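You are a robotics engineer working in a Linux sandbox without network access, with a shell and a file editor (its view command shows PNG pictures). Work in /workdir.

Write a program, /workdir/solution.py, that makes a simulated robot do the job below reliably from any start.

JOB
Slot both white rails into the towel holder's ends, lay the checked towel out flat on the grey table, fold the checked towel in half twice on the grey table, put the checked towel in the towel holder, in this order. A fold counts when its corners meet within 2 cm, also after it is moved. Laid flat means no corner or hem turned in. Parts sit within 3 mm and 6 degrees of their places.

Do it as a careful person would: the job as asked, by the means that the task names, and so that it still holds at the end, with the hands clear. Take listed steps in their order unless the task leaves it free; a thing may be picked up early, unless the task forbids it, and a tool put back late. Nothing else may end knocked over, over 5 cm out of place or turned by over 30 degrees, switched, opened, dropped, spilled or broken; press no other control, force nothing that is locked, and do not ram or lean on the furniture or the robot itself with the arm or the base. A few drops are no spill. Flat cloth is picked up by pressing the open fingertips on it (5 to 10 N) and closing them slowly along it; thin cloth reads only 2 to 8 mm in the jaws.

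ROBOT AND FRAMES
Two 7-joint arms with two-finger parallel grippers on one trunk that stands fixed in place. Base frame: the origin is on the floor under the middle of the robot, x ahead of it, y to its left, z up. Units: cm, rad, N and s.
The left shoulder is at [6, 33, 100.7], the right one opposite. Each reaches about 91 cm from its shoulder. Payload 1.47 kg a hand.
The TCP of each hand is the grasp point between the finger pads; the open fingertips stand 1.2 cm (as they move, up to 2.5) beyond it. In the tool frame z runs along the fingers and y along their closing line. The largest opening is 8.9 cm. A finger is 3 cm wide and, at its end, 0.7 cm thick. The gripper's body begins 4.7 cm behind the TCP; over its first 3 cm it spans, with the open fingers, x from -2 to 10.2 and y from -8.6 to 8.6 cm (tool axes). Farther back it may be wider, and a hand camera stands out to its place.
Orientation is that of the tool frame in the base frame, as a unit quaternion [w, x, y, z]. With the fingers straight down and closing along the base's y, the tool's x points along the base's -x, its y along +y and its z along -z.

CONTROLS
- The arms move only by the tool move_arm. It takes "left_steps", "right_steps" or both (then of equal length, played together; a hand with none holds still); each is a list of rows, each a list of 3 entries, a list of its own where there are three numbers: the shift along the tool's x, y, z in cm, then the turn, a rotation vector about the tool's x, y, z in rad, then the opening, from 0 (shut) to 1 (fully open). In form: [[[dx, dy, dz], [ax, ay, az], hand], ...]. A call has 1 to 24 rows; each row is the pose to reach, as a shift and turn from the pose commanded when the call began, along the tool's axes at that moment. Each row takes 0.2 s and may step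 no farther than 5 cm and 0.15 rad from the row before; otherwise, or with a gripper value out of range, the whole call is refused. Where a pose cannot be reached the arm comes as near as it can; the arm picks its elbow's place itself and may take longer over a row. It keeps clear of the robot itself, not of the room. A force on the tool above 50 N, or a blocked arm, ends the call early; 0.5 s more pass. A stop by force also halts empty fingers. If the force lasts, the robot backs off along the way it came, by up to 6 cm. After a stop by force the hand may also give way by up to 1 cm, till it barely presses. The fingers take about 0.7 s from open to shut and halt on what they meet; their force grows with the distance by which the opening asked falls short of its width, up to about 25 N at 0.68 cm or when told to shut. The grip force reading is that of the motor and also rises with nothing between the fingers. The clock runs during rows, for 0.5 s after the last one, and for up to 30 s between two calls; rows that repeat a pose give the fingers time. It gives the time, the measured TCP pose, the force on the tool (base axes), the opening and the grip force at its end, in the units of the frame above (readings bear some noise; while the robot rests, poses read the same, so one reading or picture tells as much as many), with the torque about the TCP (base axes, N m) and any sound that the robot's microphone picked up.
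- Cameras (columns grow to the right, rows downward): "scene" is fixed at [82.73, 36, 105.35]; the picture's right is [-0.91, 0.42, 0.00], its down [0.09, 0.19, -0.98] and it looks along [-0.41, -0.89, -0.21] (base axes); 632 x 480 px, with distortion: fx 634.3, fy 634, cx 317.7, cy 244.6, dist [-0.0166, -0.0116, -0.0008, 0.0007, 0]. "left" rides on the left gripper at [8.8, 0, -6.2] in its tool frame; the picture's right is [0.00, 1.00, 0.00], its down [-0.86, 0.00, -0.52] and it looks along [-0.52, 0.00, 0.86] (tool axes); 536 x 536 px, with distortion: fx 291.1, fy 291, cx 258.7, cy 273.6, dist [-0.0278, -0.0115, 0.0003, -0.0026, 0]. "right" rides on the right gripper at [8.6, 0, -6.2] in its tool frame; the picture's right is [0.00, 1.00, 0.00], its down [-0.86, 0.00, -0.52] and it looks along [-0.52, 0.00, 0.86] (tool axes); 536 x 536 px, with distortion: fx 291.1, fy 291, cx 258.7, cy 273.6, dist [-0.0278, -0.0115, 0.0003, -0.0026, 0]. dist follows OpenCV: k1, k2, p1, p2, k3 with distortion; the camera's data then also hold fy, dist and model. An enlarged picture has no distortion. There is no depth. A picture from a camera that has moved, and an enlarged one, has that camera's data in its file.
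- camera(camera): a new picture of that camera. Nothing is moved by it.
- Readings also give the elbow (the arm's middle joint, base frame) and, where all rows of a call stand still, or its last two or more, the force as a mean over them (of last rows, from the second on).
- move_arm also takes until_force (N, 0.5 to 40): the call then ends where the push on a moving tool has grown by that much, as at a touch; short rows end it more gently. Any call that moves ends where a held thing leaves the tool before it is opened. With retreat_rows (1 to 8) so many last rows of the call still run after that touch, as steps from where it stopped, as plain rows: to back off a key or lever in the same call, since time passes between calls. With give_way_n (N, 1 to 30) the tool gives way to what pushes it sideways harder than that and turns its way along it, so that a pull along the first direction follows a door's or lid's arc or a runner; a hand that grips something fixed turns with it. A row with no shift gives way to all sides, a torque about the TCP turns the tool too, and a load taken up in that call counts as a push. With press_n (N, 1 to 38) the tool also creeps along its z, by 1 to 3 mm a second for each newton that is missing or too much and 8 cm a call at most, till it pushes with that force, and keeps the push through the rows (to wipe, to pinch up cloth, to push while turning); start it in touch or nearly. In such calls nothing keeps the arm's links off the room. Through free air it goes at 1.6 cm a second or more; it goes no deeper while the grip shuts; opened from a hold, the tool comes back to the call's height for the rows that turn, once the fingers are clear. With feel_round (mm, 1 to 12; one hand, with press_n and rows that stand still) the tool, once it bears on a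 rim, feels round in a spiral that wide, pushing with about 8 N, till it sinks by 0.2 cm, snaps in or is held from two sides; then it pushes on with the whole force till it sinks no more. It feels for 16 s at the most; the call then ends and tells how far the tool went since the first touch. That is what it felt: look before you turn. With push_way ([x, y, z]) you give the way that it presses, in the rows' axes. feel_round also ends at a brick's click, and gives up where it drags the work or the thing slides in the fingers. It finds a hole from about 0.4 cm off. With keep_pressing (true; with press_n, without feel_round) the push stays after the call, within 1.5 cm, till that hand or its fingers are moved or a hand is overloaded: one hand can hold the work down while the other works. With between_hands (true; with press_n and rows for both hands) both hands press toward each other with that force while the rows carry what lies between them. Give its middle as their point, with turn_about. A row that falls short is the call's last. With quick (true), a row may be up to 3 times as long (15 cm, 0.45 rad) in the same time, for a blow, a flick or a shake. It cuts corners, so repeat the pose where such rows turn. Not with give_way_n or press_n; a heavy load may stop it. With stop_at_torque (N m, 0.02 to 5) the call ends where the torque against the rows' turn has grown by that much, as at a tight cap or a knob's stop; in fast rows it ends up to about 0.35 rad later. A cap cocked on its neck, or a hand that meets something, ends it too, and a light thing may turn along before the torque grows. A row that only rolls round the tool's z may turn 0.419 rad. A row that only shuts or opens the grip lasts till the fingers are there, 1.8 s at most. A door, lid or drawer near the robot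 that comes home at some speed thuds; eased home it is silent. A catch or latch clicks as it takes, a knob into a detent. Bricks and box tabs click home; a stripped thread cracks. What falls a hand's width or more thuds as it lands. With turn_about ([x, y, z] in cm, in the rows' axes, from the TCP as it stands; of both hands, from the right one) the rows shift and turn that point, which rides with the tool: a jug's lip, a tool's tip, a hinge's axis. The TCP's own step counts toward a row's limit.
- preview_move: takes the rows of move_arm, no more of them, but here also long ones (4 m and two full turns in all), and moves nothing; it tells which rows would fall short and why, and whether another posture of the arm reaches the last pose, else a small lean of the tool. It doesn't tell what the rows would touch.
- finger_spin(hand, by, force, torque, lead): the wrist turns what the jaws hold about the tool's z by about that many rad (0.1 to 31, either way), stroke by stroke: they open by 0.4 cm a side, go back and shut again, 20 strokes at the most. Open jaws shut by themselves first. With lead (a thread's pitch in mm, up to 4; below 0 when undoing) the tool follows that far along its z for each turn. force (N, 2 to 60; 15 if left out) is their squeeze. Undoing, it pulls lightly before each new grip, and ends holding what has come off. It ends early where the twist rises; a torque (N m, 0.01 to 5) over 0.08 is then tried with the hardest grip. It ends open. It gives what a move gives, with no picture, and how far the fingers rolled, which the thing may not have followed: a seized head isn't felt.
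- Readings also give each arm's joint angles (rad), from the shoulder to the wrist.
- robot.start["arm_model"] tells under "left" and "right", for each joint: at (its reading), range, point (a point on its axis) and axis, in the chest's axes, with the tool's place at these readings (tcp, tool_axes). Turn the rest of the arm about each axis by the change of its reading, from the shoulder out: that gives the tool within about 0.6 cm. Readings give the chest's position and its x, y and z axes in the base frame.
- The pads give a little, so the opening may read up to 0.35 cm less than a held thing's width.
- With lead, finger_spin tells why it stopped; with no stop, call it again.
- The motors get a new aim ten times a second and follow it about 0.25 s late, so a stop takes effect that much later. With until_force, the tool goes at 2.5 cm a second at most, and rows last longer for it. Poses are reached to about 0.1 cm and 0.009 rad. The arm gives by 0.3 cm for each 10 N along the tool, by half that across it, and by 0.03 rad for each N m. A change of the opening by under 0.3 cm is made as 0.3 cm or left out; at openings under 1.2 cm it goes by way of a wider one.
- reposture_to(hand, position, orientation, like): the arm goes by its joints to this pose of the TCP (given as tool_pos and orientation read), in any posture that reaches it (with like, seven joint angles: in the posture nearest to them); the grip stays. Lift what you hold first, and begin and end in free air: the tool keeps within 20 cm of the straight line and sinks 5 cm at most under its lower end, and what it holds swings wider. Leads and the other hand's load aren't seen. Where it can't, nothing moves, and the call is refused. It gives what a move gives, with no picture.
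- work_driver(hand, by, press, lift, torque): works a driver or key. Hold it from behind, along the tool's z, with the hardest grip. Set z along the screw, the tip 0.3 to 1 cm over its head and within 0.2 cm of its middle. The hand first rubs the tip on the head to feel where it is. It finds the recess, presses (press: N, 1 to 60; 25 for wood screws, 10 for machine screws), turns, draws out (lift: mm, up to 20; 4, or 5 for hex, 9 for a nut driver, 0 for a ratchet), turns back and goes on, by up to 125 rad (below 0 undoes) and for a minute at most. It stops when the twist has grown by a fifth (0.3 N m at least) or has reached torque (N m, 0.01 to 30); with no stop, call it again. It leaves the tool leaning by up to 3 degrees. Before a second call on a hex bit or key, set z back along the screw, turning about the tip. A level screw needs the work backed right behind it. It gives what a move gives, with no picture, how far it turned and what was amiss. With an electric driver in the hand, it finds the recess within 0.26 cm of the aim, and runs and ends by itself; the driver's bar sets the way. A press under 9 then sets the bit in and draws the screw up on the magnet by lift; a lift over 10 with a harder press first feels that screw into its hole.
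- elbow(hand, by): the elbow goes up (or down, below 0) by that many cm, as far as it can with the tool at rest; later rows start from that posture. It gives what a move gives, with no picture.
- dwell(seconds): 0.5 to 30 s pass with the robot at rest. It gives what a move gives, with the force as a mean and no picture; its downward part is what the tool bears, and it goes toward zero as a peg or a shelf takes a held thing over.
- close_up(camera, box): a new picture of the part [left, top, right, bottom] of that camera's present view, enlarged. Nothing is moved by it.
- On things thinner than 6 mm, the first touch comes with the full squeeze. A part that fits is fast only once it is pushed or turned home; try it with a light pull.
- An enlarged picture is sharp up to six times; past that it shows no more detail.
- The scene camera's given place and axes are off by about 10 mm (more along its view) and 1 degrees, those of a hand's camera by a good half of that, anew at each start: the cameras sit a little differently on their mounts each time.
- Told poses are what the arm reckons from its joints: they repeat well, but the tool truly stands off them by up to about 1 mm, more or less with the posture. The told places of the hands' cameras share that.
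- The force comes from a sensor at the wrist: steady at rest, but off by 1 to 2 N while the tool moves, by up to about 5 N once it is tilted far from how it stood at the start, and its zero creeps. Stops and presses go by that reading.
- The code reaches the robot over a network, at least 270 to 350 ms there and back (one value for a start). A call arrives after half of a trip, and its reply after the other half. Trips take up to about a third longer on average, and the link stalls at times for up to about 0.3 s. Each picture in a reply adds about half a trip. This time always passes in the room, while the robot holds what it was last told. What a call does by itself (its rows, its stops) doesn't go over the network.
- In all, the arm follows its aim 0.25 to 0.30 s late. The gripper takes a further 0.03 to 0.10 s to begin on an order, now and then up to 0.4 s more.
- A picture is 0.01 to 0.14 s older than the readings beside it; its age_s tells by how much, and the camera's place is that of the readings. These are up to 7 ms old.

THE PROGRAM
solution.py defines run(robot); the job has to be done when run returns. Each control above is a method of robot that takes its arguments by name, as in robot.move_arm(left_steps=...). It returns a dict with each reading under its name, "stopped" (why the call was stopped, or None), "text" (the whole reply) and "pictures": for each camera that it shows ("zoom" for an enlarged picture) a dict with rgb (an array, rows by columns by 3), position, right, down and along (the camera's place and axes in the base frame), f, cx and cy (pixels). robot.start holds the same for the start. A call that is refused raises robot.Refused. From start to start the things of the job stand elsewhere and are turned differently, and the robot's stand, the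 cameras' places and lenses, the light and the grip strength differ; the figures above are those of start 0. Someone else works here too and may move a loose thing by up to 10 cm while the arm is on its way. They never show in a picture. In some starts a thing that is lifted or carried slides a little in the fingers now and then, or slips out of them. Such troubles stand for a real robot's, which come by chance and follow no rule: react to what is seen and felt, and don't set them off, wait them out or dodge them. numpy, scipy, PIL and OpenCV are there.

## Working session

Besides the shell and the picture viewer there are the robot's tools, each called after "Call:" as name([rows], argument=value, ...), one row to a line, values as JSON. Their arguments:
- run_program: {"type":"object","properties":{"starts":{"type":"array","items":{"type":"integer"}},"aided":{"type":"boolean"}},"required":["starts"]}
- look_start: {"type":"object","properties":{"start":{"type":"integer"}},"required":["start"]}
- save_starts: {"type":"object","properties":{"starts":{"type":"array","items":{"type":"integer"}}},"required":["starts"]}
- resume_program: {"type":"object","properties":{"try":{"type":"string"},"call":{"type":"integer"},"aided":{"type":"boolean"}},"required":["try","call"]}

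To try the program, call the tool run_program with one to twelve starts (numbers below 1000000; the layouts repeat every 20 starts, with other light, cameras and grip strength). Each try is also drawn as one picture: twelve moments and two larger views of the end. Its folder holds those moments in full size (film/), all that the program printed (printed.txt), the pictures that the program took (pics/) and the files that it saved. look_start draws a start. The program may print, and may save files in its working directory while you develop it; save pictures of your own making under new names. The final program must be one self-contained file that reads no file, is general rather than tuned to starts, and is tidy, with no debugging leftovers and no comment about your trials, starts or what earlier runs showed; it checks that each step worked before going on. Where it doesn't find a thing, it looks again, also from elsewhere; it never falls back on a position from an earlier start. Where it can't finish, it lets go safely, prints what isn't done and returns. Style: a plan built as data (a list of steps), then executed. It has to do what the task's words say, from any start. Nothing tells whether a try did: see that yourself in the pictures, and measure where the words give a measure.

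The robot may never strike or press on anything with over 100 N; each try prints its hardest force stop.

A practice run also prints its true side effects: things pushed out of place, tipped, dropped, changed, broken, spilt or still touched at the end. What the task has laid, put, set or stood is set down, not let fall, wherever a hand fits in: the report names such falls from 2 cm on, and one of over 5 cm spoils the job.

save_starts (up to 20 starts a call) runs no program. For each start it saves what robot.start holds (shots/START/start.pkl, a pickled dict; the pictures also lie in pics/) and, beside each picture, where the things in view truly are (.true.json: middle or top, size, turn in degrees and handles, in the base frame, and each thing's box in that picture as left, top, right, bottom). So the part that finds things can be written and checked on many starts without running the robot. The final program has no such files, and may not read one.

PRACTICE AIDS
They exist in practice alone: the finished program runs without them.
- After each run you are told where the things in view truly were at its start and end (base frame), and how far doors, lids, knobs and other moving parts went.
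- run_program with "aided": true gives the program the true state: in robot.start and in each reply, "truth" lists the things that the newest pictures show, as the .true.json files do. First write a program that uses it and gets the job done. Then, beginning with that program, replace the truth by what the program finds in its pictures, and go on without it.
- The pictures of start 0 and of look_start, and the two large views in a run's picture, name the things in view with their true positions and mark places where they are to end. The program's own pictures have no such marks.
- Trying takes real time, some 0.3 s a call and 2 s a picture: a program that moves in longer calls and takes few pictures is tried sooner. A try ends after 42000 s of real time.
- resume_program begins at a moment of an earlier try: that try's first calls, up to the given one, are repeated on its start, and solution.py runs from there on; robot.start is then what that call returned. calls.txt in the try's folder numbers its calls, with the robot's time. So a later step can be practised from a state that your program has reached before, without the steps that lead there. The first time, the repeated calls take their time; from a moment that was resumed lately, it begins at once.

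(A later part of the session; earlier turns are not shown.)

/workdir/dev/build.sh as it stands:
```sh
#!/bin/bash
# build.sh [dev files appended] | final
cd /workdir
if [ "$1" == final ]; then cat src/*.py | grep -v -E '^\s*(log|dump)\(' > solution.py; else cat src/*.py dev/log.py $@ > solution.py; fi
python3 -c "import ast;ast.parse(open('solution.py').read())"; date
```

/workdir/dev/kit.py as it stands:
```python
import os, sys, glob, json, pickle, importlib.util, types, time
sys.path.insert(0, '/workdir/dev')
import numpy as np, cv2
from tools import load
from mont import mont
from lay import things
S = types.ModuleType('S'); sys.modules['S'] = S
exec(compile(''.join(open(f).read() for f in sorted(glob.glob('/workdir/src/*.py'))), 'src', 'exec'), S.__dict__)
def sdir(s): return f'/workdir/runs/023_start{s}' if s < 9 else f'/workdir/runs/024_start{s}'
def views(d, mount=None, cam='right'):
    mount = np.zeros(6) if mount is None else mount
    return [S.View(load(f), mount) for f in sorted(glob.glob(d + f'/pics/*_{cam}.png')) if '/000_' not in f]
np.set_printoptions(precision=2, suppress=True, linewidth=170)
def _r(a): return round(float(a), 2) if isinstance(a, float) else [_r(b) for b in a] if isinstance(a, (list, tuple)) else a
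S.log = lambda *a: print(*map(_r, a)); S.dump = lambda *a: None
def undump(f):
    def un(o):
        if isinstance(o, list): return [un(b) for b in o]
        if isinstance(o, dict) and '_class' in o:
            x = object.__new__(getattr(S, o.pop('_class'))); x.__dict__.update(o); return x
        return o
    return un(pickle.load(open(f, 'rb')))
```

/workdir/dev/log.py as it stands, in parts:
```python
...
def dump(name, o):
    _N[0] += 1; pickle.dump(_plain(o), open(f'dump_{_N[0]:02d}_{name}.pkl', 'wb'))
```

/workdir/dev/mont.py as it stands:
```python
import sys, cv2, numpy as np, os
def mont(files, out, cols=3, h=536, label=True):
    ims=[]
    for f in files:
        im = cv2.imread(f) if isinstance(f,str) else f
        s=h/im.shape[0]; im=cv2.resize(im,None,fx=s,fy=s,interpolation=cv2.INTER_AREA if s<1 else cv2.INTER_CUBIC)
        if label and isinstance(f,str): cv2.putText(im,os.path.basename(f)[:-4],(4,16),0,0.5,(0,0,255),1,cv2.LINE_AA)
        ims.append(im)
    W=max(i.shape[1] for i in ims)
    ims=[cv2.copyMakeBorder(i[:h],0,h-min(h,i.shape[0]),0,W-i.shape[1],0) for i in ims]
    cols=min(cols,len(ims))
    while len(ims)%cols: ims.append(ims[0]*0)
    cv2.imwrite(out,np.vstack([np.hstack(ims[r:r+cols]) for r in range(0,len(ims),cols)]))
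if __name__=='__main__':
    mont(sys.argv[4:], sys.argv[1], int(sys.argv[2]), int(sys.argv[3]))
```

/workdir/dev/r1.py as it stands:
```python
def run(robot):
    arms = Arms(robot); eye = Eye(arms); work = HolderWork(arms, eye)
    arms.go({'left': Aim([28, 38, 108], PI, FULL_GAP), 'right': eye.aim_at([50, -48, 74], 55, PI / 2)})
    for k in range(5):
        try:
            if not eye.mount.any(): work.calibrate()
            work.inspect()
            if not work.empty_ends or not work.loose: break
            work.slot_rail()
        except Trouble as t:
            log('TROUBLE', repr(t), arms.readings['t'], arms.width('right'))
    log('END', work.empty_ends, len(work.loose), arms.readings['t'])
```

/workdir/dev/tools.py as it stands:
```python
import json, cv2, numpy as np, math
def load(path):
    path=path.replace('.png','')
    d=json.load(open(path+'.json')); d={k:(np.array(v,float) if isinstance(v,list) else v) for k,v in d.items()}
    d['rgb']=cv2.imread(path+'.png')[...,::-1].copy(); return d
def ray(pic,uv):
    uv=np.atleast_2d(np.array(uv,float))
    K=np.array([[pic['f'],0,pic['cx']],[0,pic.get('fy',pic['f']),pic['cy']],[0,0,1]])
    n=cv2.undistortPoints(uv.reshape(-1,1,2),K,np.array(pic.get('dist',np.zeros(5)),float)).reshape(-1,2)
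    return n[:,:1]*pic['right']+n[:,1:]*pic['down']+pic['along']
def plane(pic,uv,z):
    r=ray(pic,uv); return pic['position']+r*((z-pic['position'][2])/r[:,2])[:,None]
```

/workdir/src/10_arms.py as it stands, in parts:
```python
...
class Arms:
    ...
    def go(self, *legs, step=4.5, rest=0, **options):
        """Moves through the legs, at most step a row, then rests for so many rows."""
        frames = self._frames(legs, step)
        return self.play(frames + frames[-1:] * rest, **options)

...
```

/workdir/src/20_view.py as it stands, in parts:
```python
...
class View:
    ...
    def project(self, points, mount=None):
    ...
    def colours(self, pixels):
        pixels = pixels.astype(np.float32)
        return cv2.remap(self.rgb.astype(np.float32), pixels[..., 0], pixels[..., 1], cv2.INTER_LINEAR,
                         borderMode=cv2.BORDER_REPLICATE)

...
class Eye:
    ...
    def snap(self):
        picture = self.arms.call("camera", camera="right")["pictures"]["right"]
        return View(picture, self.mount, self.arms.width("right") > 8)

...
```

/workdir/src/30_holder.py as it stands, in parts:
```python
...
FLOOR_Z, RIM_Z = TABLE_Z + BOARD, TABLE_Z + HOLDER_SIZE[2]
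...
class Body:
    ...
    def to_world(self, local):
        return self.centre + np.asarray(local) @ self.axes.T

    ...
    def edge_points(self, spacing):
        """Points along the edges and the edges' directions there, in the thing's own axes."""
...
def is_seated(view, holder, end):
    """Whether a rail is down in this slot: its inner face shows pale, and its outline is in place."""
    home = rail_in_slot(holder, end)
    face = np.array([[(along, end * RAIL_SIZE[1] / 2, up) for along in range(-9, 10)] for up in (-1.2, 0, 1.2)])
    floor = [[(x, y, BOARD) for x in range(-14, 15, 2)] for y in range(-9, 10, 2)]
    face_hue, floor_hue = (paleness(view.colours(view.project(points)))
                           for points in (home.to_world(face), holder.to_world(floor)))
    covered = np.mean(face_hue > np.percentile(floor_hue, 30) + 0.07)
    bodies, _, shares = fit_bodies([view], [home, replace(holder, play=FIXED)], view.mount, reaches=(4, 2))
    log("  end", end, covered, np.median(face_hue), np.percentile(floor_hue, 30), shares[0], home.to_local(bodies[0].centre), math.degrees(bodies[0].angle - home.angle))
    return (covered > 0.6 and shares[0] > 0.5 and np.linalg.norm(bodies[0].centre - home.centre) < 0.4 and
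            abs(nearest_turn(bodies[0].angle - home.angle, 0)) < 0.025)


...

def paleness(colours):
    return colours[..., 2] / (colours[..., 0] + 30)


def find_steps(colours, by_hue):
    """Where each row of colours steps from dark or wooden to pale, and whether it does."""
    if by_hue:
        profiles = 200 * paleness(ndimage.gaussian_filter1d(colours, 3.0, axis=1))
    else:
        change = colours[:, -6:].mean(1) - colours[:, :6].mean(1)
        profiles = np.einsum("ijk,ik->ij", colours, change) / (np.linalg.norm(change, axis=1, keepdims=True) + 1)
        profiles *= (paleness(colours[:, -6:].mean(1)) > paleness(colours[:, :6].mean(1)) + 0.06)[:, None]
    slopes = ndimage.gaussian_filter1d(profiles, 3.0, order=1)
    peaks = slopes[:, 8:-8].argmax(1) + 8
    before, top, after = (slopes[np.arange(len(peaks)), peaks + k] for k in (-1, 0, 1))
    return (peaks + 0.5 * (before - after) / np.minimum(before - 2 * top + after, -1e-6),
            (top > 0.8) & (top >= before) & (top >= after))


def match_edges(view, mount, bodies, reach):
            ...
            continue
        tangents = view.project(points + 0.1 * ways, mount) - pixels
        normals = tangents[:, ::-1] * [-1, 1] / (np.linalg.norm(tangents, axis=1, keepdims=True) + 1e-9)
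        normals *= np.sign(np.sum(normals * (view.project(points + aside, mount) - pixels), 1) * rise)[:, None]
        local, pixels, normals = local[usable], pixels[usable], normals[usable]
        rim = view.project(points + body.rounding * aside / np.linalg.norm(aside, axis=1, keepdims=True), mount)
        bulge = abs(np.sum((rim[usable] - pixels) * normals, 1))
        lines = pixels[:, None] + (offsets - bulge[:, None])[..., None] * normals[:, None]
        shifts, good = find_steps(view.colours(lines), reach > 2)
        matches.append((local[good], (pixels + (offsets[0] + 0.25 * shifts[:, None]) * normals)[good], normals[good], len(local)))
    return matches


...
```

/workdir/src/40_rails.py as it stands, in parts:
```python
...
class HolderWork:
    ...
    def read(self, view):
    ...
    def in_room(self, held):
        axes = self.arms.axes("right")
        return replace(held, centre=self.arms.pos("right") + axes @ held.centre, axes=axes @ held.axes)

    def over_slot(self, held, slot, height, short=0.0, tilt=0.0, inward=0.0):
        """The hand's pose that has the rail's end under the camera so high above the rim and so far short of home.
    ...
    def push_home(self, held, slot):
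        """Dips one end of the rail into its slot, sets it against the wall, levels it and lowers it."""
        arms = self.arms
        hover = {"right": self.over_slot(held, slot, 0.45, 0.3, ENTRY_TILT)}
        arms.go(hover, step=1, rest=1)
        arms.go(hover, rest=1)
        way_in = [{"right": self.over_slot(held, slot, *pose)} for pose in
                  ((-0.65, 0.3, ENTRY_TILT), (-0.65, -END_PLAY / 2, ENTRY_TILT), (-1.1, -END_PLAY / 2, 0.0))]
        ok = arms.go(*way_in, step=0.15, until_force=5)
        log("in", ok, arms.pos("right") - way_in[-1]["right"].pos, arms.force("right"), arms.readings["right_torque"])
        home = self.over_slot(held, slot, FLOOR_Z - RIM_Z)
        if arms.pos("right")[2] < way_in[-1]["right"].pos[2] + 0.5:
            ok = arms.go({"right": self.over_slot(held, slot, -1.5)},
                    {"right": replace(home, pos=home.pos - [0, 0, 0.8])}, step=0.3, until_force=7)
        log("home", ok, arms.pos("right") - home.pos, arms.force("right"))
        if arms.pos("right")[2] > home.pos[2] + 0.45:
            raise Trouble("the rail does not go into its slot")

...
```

```bash
cd /workdir/dev; python3 t7.py ../runs/028_start22/dump_02_held.pkl ../runs/028_start23/dump_01_held.pkl ../runs/028_start44/dump_02_held.pkl; grep -E "calib|near|inspect" ../runs/028_start22/log.txt ../runs/028_start23/log.txt -h | cut -c1-170; tail -5 ../runs/028_start49/log.txt
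```

```text
start22/dump_02_held.pk [0.89 1.  ] [0.1  0.13 0.14] [ 0.   -0.37 -0.42] [-0.04  0.01 -0.12] [-0.36 -0.68  0.02]
start23/dump_01_held.pk [0.87 0.76] [-0.12 -0.03  0.08] [-0.   -0.04 -0.18] [-0.18 -0.86 -0.46] [-0.79  0.04 -0.03]
start44/dump_02_held.pk [0.92 0.45] [0.03 0.04 0.17] [-0.    0.23 -0.08] [-0.01 -0.11 -0.04] [0.72 0.36 0.55]
calibrated [ 0.   -0.   -0.01  0.82  0.56  0.68] [0.95, 0.99, 1.0] [ 44.3  -49.69  74.  ] 71.35
inspect [0.94, 1.0, 1.0] [ 44.26 -49.67  74.  ] [array([-0.  , -3.67,  2.9 ]), array([-0.  ,  3.55,  2.9 ])]
near [0.94, 0.99, 1.0] [ 0.07 -0.01  0.  ] [ 0.07 -0.02  0.  ]
inspect [0.94, 1.0, 1.0] [ 43.68 -52.5   74.  ] [array([0.07, 3.53, 2.9 ]), array([ 2.65, -3.48,  2.9 ])]
near [0.94, 0.95, 0.85] [-0.01 -0.    0.  ] [ 0.04 -0.03  0.  ]
inspect [0.92, 1.0, 1.0] [ 43.66 -52.52  74.  ] [array([-0.05,  3.65,  2.9 ]), array([ 2.66, -3.49,  2.9 ])]
near [0.98, 0.93, 0.86] [0.09 0.   0.  ] [ 0.1  -0.04  0.  ]
inspect [0.93, 1.0, 0.98] [ 43.9 -52.7  74. ] [array([0.2 , 3.97, 2.9 ]), array([ 2.67, -3.48,  2.9 ])]
near [0.98, 1.0, 0.81] [0.01 0.01 0.  ] [ 0.02 -0.05  0.  ]
inspect [0.92, 1.0, 1.0] [ 43.89 -52.8   74.  ] [array([0.17, 3.95, 2.9 ]), array([ 2.67, -3.48,  2.9 ])]
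near [0.94, 1.0, 0.86] [ 0.04 -0.01  0.  ] [ 0.07 -0.05  0.  ]
calibrated [-0.02  0.01  0.    0.54  0.08  0.22] [0.99, 0.99, 0.95] [ 49.35 -47.66  74.  ] -77.85
inspect [0.96, 1.0, 1.0] [ 49.35 -47.66  74.  ] [array([0.  , 3.61, 2.9 ]), array([-0.  , -3.59,  2.9 ])]
near [1.0, 1.0, 1.0] [-0.03 -0.04  0.  ] [-0.08 -0.04  0.  ]
inspect [0.97, 0.98, 1.0] [ 49.37 -47.66  74.  ] [array([-0.06,  3.48,  2.9 ]), array([-0.  , -3.59,  2.9 ])]
near [1.0, 1.0, 1.0] [-0.03 -0.01  0.  ] [-0.07 -0.02  0.  ]
inspect [0.97, 0.98, 1.0] [ 49.36 -47.66  74.  ] [array([-0.08,  3.38,  2.9 ]), array([-0. , -3.6,  2.9])]
near [1.0, 1.0, 1.0] [ 0.   -0.02  0.  ] [-0.04 -0.02  0.  ]
inspect [0.93, 1.0, 0.97] [ 50.08 -50.26  74.  ] [array([-0.02, -3.59,  2.9 ]), array([-2.55,  3.32,  2.9 ])]
near [1.0, 0.96, 0.93] [ 0.01 -0.05  0.  ] [-0.05 -0.05  0.  ]
inspect [0.78, 0.93] [ 50.12 -50.26  74.  ] [array([-2.54,  3.32,  2.9 ])]
near [1.0, 0.99] [0.02 0.03 0.  ] [-0.11 -0.01  0.  ]
home False [ 0.09  0.01 -0.12] [-0.2  0.2  0.2]
  end 1 0.6 0.5546059 0.47750425 0.93 [-0.07 -0.07  0.  ] 0.05
  end -1 1.0 0.74037695 0.47750425 0.88 [-0.01 -0.05  0.  ] 0.24
inspect [0.77, 0.0] [ 41.4  -49.06  74.  ] [array([0.81, 4.08, 2.9 ])]
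END [1] 0 103.0
```

View /workdir/tmp/m.png

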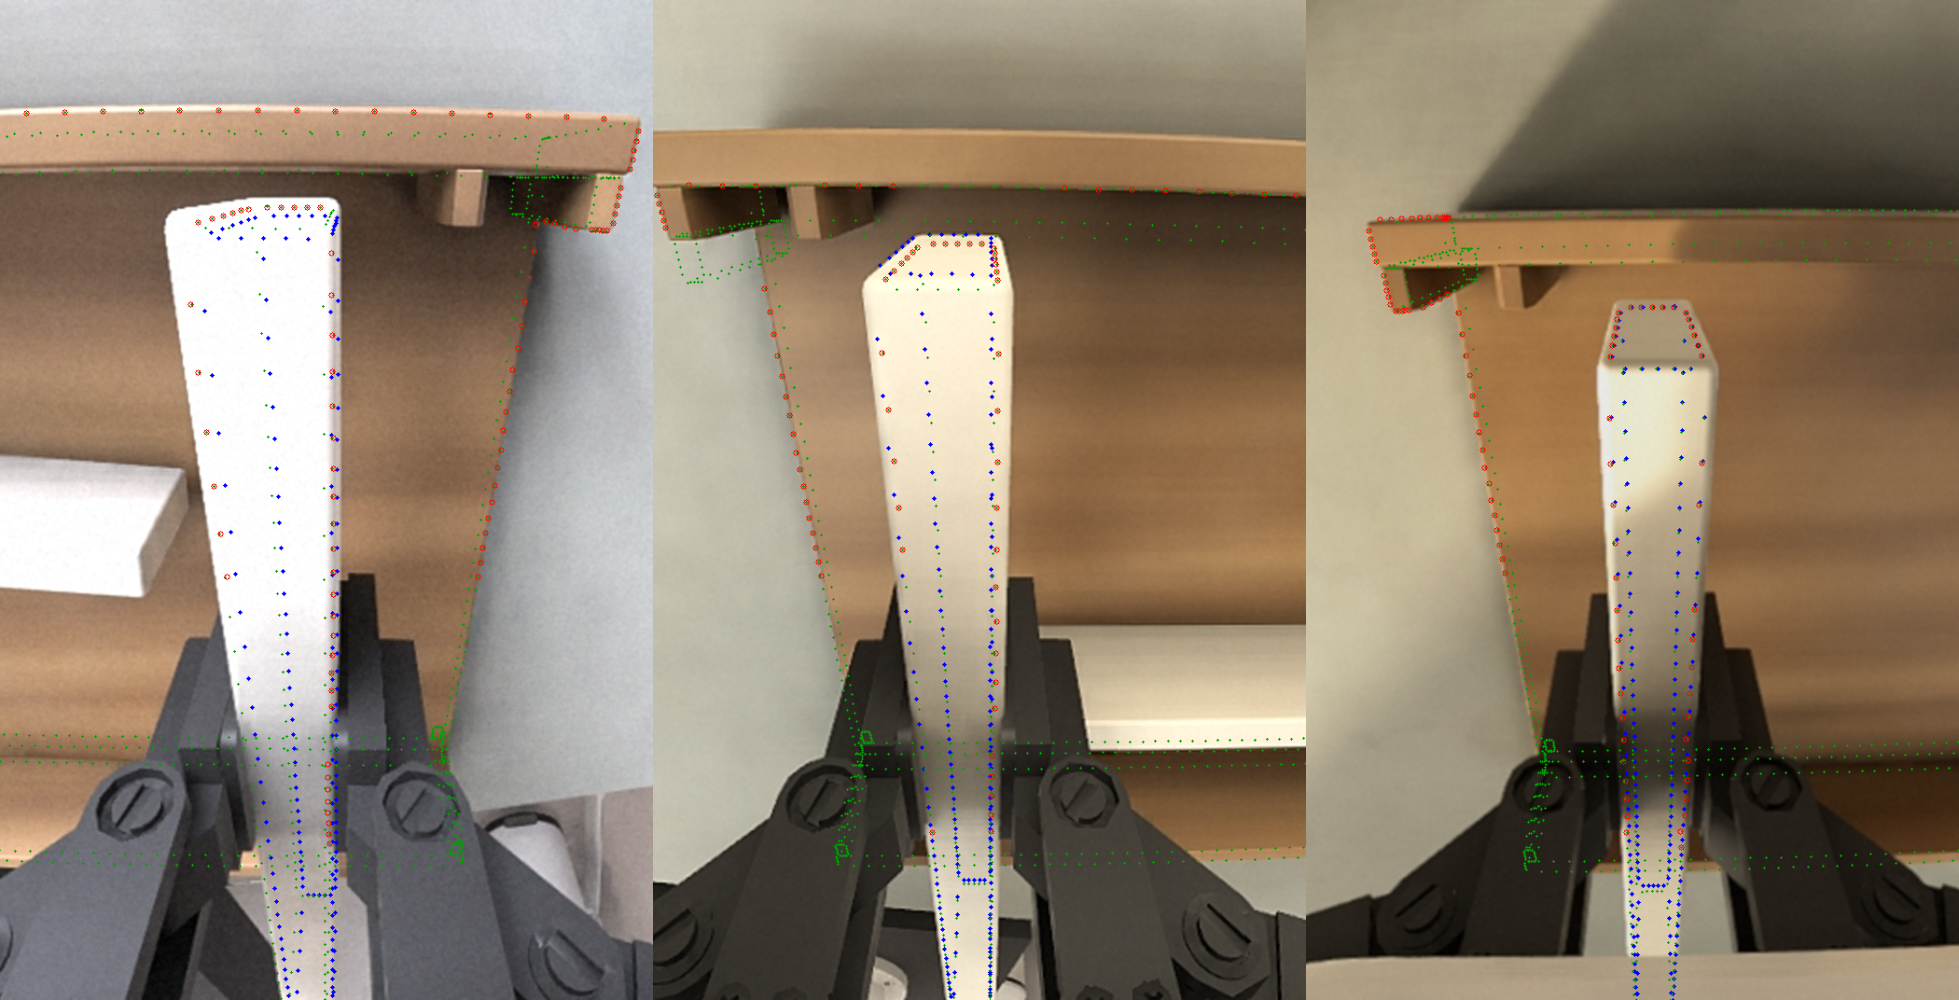

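```bash
cd /workdir; python3 - <<'E'
p='src/30_holder.py'; s=open(p).read()
s=s.replace('''def paleness(colours):
    return colours[..., 2] / (colours[..., 0] + 30)


def find_steps(colours, by_hue):
    """Where each row of colours steps from dark or wooden to pale, and whether it does."""
    if by_hue:
        profiles = 200 * paleness(ndimage.gaussian_filter1d(colours, 3.0, axis=1))''','''def paleness(colours, black=30):
    """High for white and grey, low for wood and for what is darker than black."""
    return colours[..., 2] / (colours[..., 0] + black)


def find_steps(colours, by_hue, black):
    """Where each row of colours steps from dark or wooden to pale, and whether it does."""
    if by_hue:
        profiles = 200 * paleness(ndimage.gaussian_filter1d(colours, 3.0, axis=1), black)''')
s=s.replace('''        profiles *= (paleness(colours[:, -6:].mean(1)) > paleness(colours[:, :6].mean(1)) + 0.06)[:, None]''','''        profiles *= (paleness(colours[:, -6:].mean(1), black) > paleness(colours[:, :6].mean(1), black) + 0.06)[:, None]''')
s=s.replace("find_steps(view.colours(lines), reach > 2)","find_steps(view.colours(lines), reach > 2, 30 if body.white else 3)")
s=s.replace("covered > 0.6 and shares[0] > 0.5","covered > 0.3 and shares[0] > 0.55")
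open(p,'w').write(s)
p='src/40_rails.py'; s=open(p).read()
s=s.replace('''        arms.go(hover, rest=1)
''','''        arms.go(hover, rest=1)
        dump("hover", (self.eye.snap(), self.in_room(held), self.holder))
''').replace('''        home = self.over_slot(held, slot, FLOOR_Z - RIM_Z)
''','''        dump("dipped", (self.eye.snap(), self.in_room(held), self.holder))
        home = self.over_slot(held, slot, FLOOR_Z - RIM_Z)
''')
open(p,'w').write(s)
E
sed -i 's/for k in range(5)/for k in range(3)/' dev/r1.py; cd dev; python3 t7.py ../runs/028_start{23,44,49,20}/dump*held.pkl; cd ..; bash dev/build.sh dev/r1.py
```

```text
start23/dump_01_held.pk [0.87 1.  ] [-0.12 -0.03  0.08] [-0.   -0.04 -0.18] [ 0.06 -0.02  0.05] [-0.35  0.34 -0.01]
start23/dump_02_held.pk [0.87 1.  ] [-0.13 -0.05 -0.  ] [-0.   -0.22 -0.27] [ 0.07 -0.03  0.03] [-0.33  0.38  0.01]
start23/dump_03_held.pk [0.85 0.67] [-0.21 -0.03 -0.37] [-0.03 -4.6  -0.71] [3.13 0.22 0.05] [ 0.04 -0.02  4.26]
start23/dump_04_held.pk [0.87 0.93] [-0.01  0.05 -0.04] [ 0.   -0.06  0.01] [ 0.27 -0.03  0.  ] [-0.04  0.18 -0.  ]
start23/dump_05_held.pk [0.89 0.97] [-0.18 -0.04 -0.  ] [-0.   -0.06  0.06] [ 0.02 -0.03  0.11] [-0.21 -0.01 -0.14]
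start44/dump_01_held.pk [0.9  0.95] [0.1  0.01 0.16] [-0.    0.18 -0.29] [ 0.1  -0.1   0.24] [-0.04 -0.17  0.  ]
start44/dump_02_held.pk [0.92 0.88] [0.03 0.04 0.17] [-0.    0.23 -0.08] [-0.02 -0.09  0.04] [0.1  0.26 0.16]
start49/dump_01_held.pk [0.95 1.  ] [-0.21 -0.13  0.12] [ 0.   -0.25 -0.19] [0.09 0.03 0.25] [0.22 0.1  0.08]
start49/dump_02_held.pk [0.95 1.  ] [-0.25 -0.12  0.05] [ 0.   -0.14 -0.16] [-0.09 -0.01  0.08] [ 0.2  -0.53  0.15]
start20/dump_01_held.pk [0.82 1.  ] [-0.24  0.18  0.09] [0.   0.08 0.04] [ 0.02 -0.01  0.01] [-0.14 -0.27  0.12]
start20/dump_02_held.pk [0.92 1.  ] [-0.24  0.16  0.2 ] [-0.    0.05  0.06] [-0.02 -0.03 -0.  ] [-0.15  0.05 -0.02]
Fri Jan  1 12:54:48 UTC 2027
```

Call:
run_program(starts=[22], aided=true)

```text
start 22: the program ran to its end; ended at 162 s after 71 calls; force stops 0; side effects: none; picture: runs/029_start22/film.png
truly, at the start (base frame, cm): towel holder middle [44.4, -49.7, 76.5], turned 161.0 degrees; white rail middle [47.8, -50.8, 76.9], turned -109.0 degrees; white rail middle [40.9, -48.6, 76.9], turned -109.0 degrees; checked towel middle [51.0, -15.1, 76.3], its own corners [[41.2, -16.8, 74.1], [47.9, -24.6, 74.9], [64.2, -6.7, 74.1], [45.2, -18.6, 78.7]], 18% lying open; grey table top [63.5, -28.0, 74.0], turned 90.0 degrees; towel holder top [44.4, -49.7, 74.8], turned 161.0 degrees; laundry tub middle [73.4, 18.7, 78.2], turned -100.0 degrees
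truly, at the end (base frame, cm): towel holder middle [44.3, -49.9, 76.5], turned 162.0 degrees; white rail middle [49.1, -35.1, 76.9], turned -17.0 degrees; white rail middle [41.0, -48.7, 76.9], turned -108.0 degrees; checked towel middle [51.0, -15.1, 76.3], its own corners [[41.2, -16.8, 74.1], [47.9, -24.6, 74.9], [64.2, -6.7, 74.1], [45.2, -18.6, 78.7]], 18% lying open; grey table top [63.5, -28.0, 74.0], turned 90.0 degrees; towel holder top [44.3, -49.9, 74.8], turned 162.0 degrees; teal t-shirt middle [65.6, -86.8, 77.6], its own corners (two of the hem, then the upper outer ends) [[67.0, -95.0, 74.6], [65.2, -88.1, 74.5], [76.0, -82.1, 74.5], [58.2, -92.5, 74.5]], the middle of its top edge [68.1, -79.0, 75.0], 19% lying open
```

```bash
cd /workdir; d=$(ls -d runs/*/ | tail -1); grep -v -E "  end|^near|^inspect|^calib" $d/log.txt | cut -c1-200; cat > dev/t8.py <<'E'
from kit import *
ims = []
for f in sys.argv[1:]:
    v, rail, holder = undump(f)
    im = cv2.resize(v.rgb[..., ::-1], None, fx=2, fy=2, interpolation=cv2.INTER_CUBIC)
    for b in (rail, holder):
        for p in v.project(b.to_world(b.edge_points(.3)[0])): cv2.circle(im, tuple(np.int32(p * 2 + .5)), 1, (255, 0, 0), -1)
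    im = im[:900, 200:800].copy(); cv2.putText(im, f[-18:], (5, 20), 0, .7, (0, 0, 255)); ims.append(im)
mont(ims, '/workdir/tmp/m.png', 4, 750)
E
python3 dev/t8.py $(ls $d/dump*{hover,dipped}.pkl | sort | head -4)
```

```text
held [0.92, 0.93] [-0.05  0.2  -0.24] [ 0.01 -3.42 -0.43] [0.03 0.1  0.08] [ 0.17 -0.1   0.35]
held [0.92, 0.96] [ 0.06 -0.05 -0.02] [ 0.   -0.06 -0.03] [-0.02  0.02 -0.02] [ 0.08 -0.12  0.03]
in True [ 0.01  0.06 -0.01] [ 0.7  0.3 -1.2] [0.0, 0.04, -0.23]
home False [-0.03 -0.05 -0.02] [0.4 0.4 0.3]
held [0.87, 0.95] [0.08 0.15 0.13] [ 0.   -0.42 -0.63] [ 0.02  0.03 -0.04] [-0.39 -0.67  0.1 ]
in False [ 0.17 -0.03  0.75] [-0.4  0.4 -0.8] [-0.04, -0.09, 0.01]
home False [ 0.18 -0.07  3.85] [-0.4  0.4 -0.8]
TROUBLE Trouble('the rail does not go into its slot') 113.6 4.0
held [0.93, 0.95] [0.06 0.15 0.23] [ 0.01 -0.32 -0.92] [-0.02  0.05 -0.06] [-0.43 -0.62  0.12]
in True [0.02 0.05 0.13] [0.7 0.  1.8] [0.03, 0.27, 0.01]
home False [-0.13 -0.02  2.44] [ 0.2  0.3 -0.4]
TROUBLE Trouble('the rail does not go into its slot') 161.4 4.0
END [-1] 1 161.4
```

View /workdir/tmp/m.png

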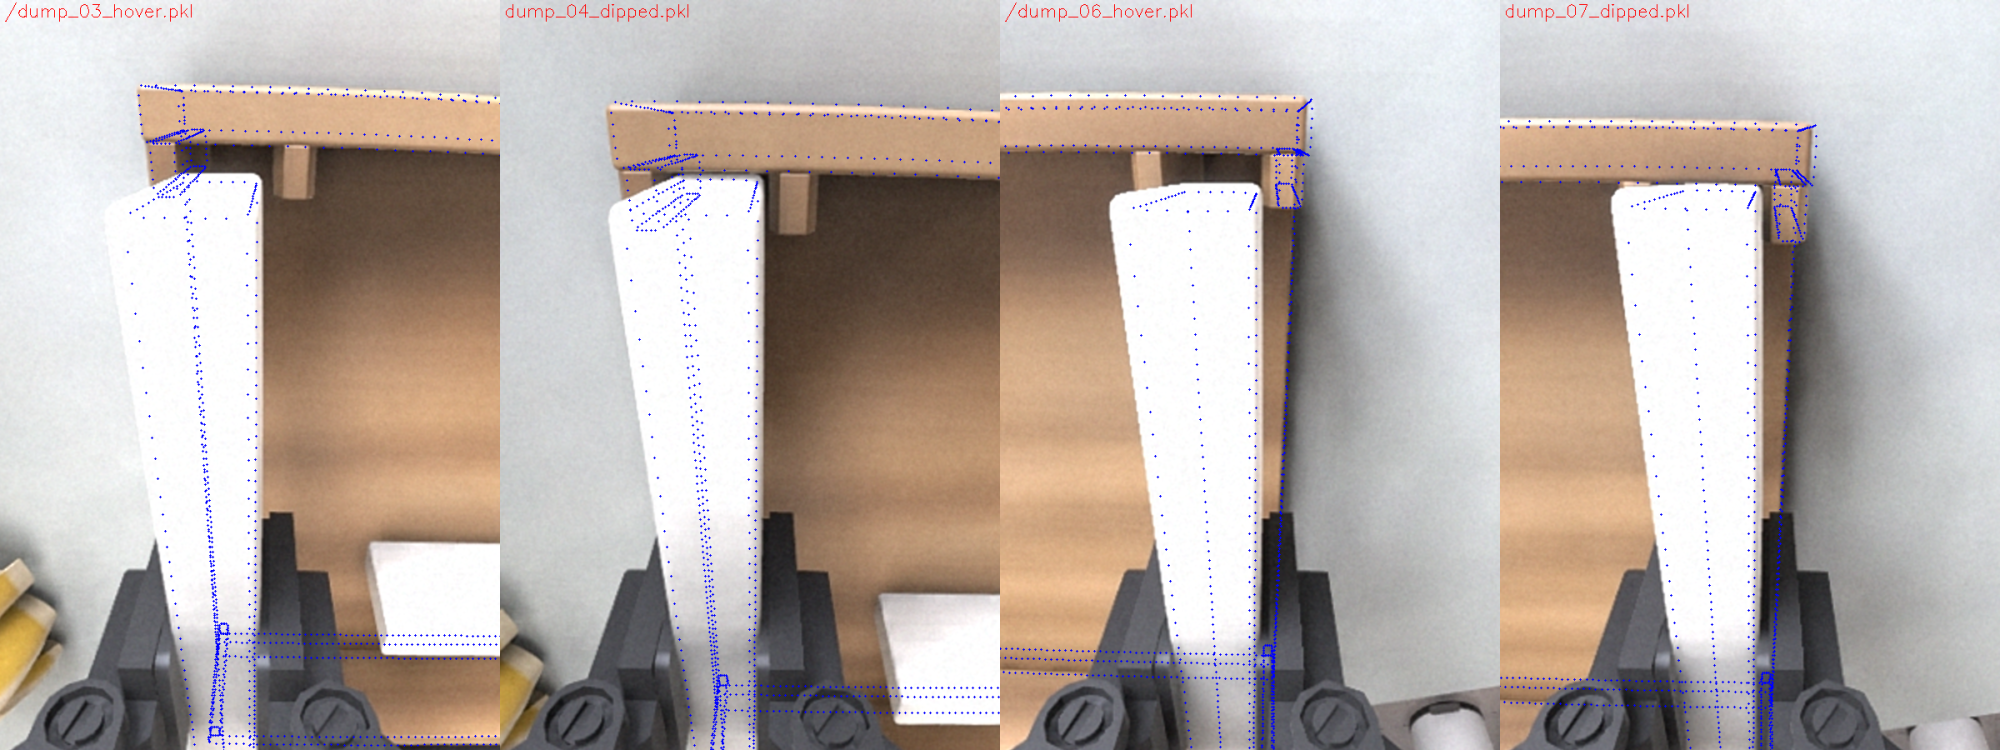

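```bash
cd /workdir; ls src dev; wc -l src/*.py
```

```text
dev:
base.py
build.sh
e1.py
e10.py
e11.py
e12.py
e2.py
e3.py
e4.py
e5.py
e6.py
e7.py
e8.py
e9.py
kit.py
last.sh
lay.py
log.py
mont.py
r1.py
s1.py
t1.py
t2.py
t3.py
t4.py
t5.py
t6.py
t7.py
t8.py
tools.py

src:
00_head.py
10_arms.py
20_view.py
30_holder.py
40_rails.py
   58 src/00_head.py
  191 src/10_arms.py
  139 src/20_view.py
  260 src/30_holder.py
  202 src/40_rails.py
  850 total
```

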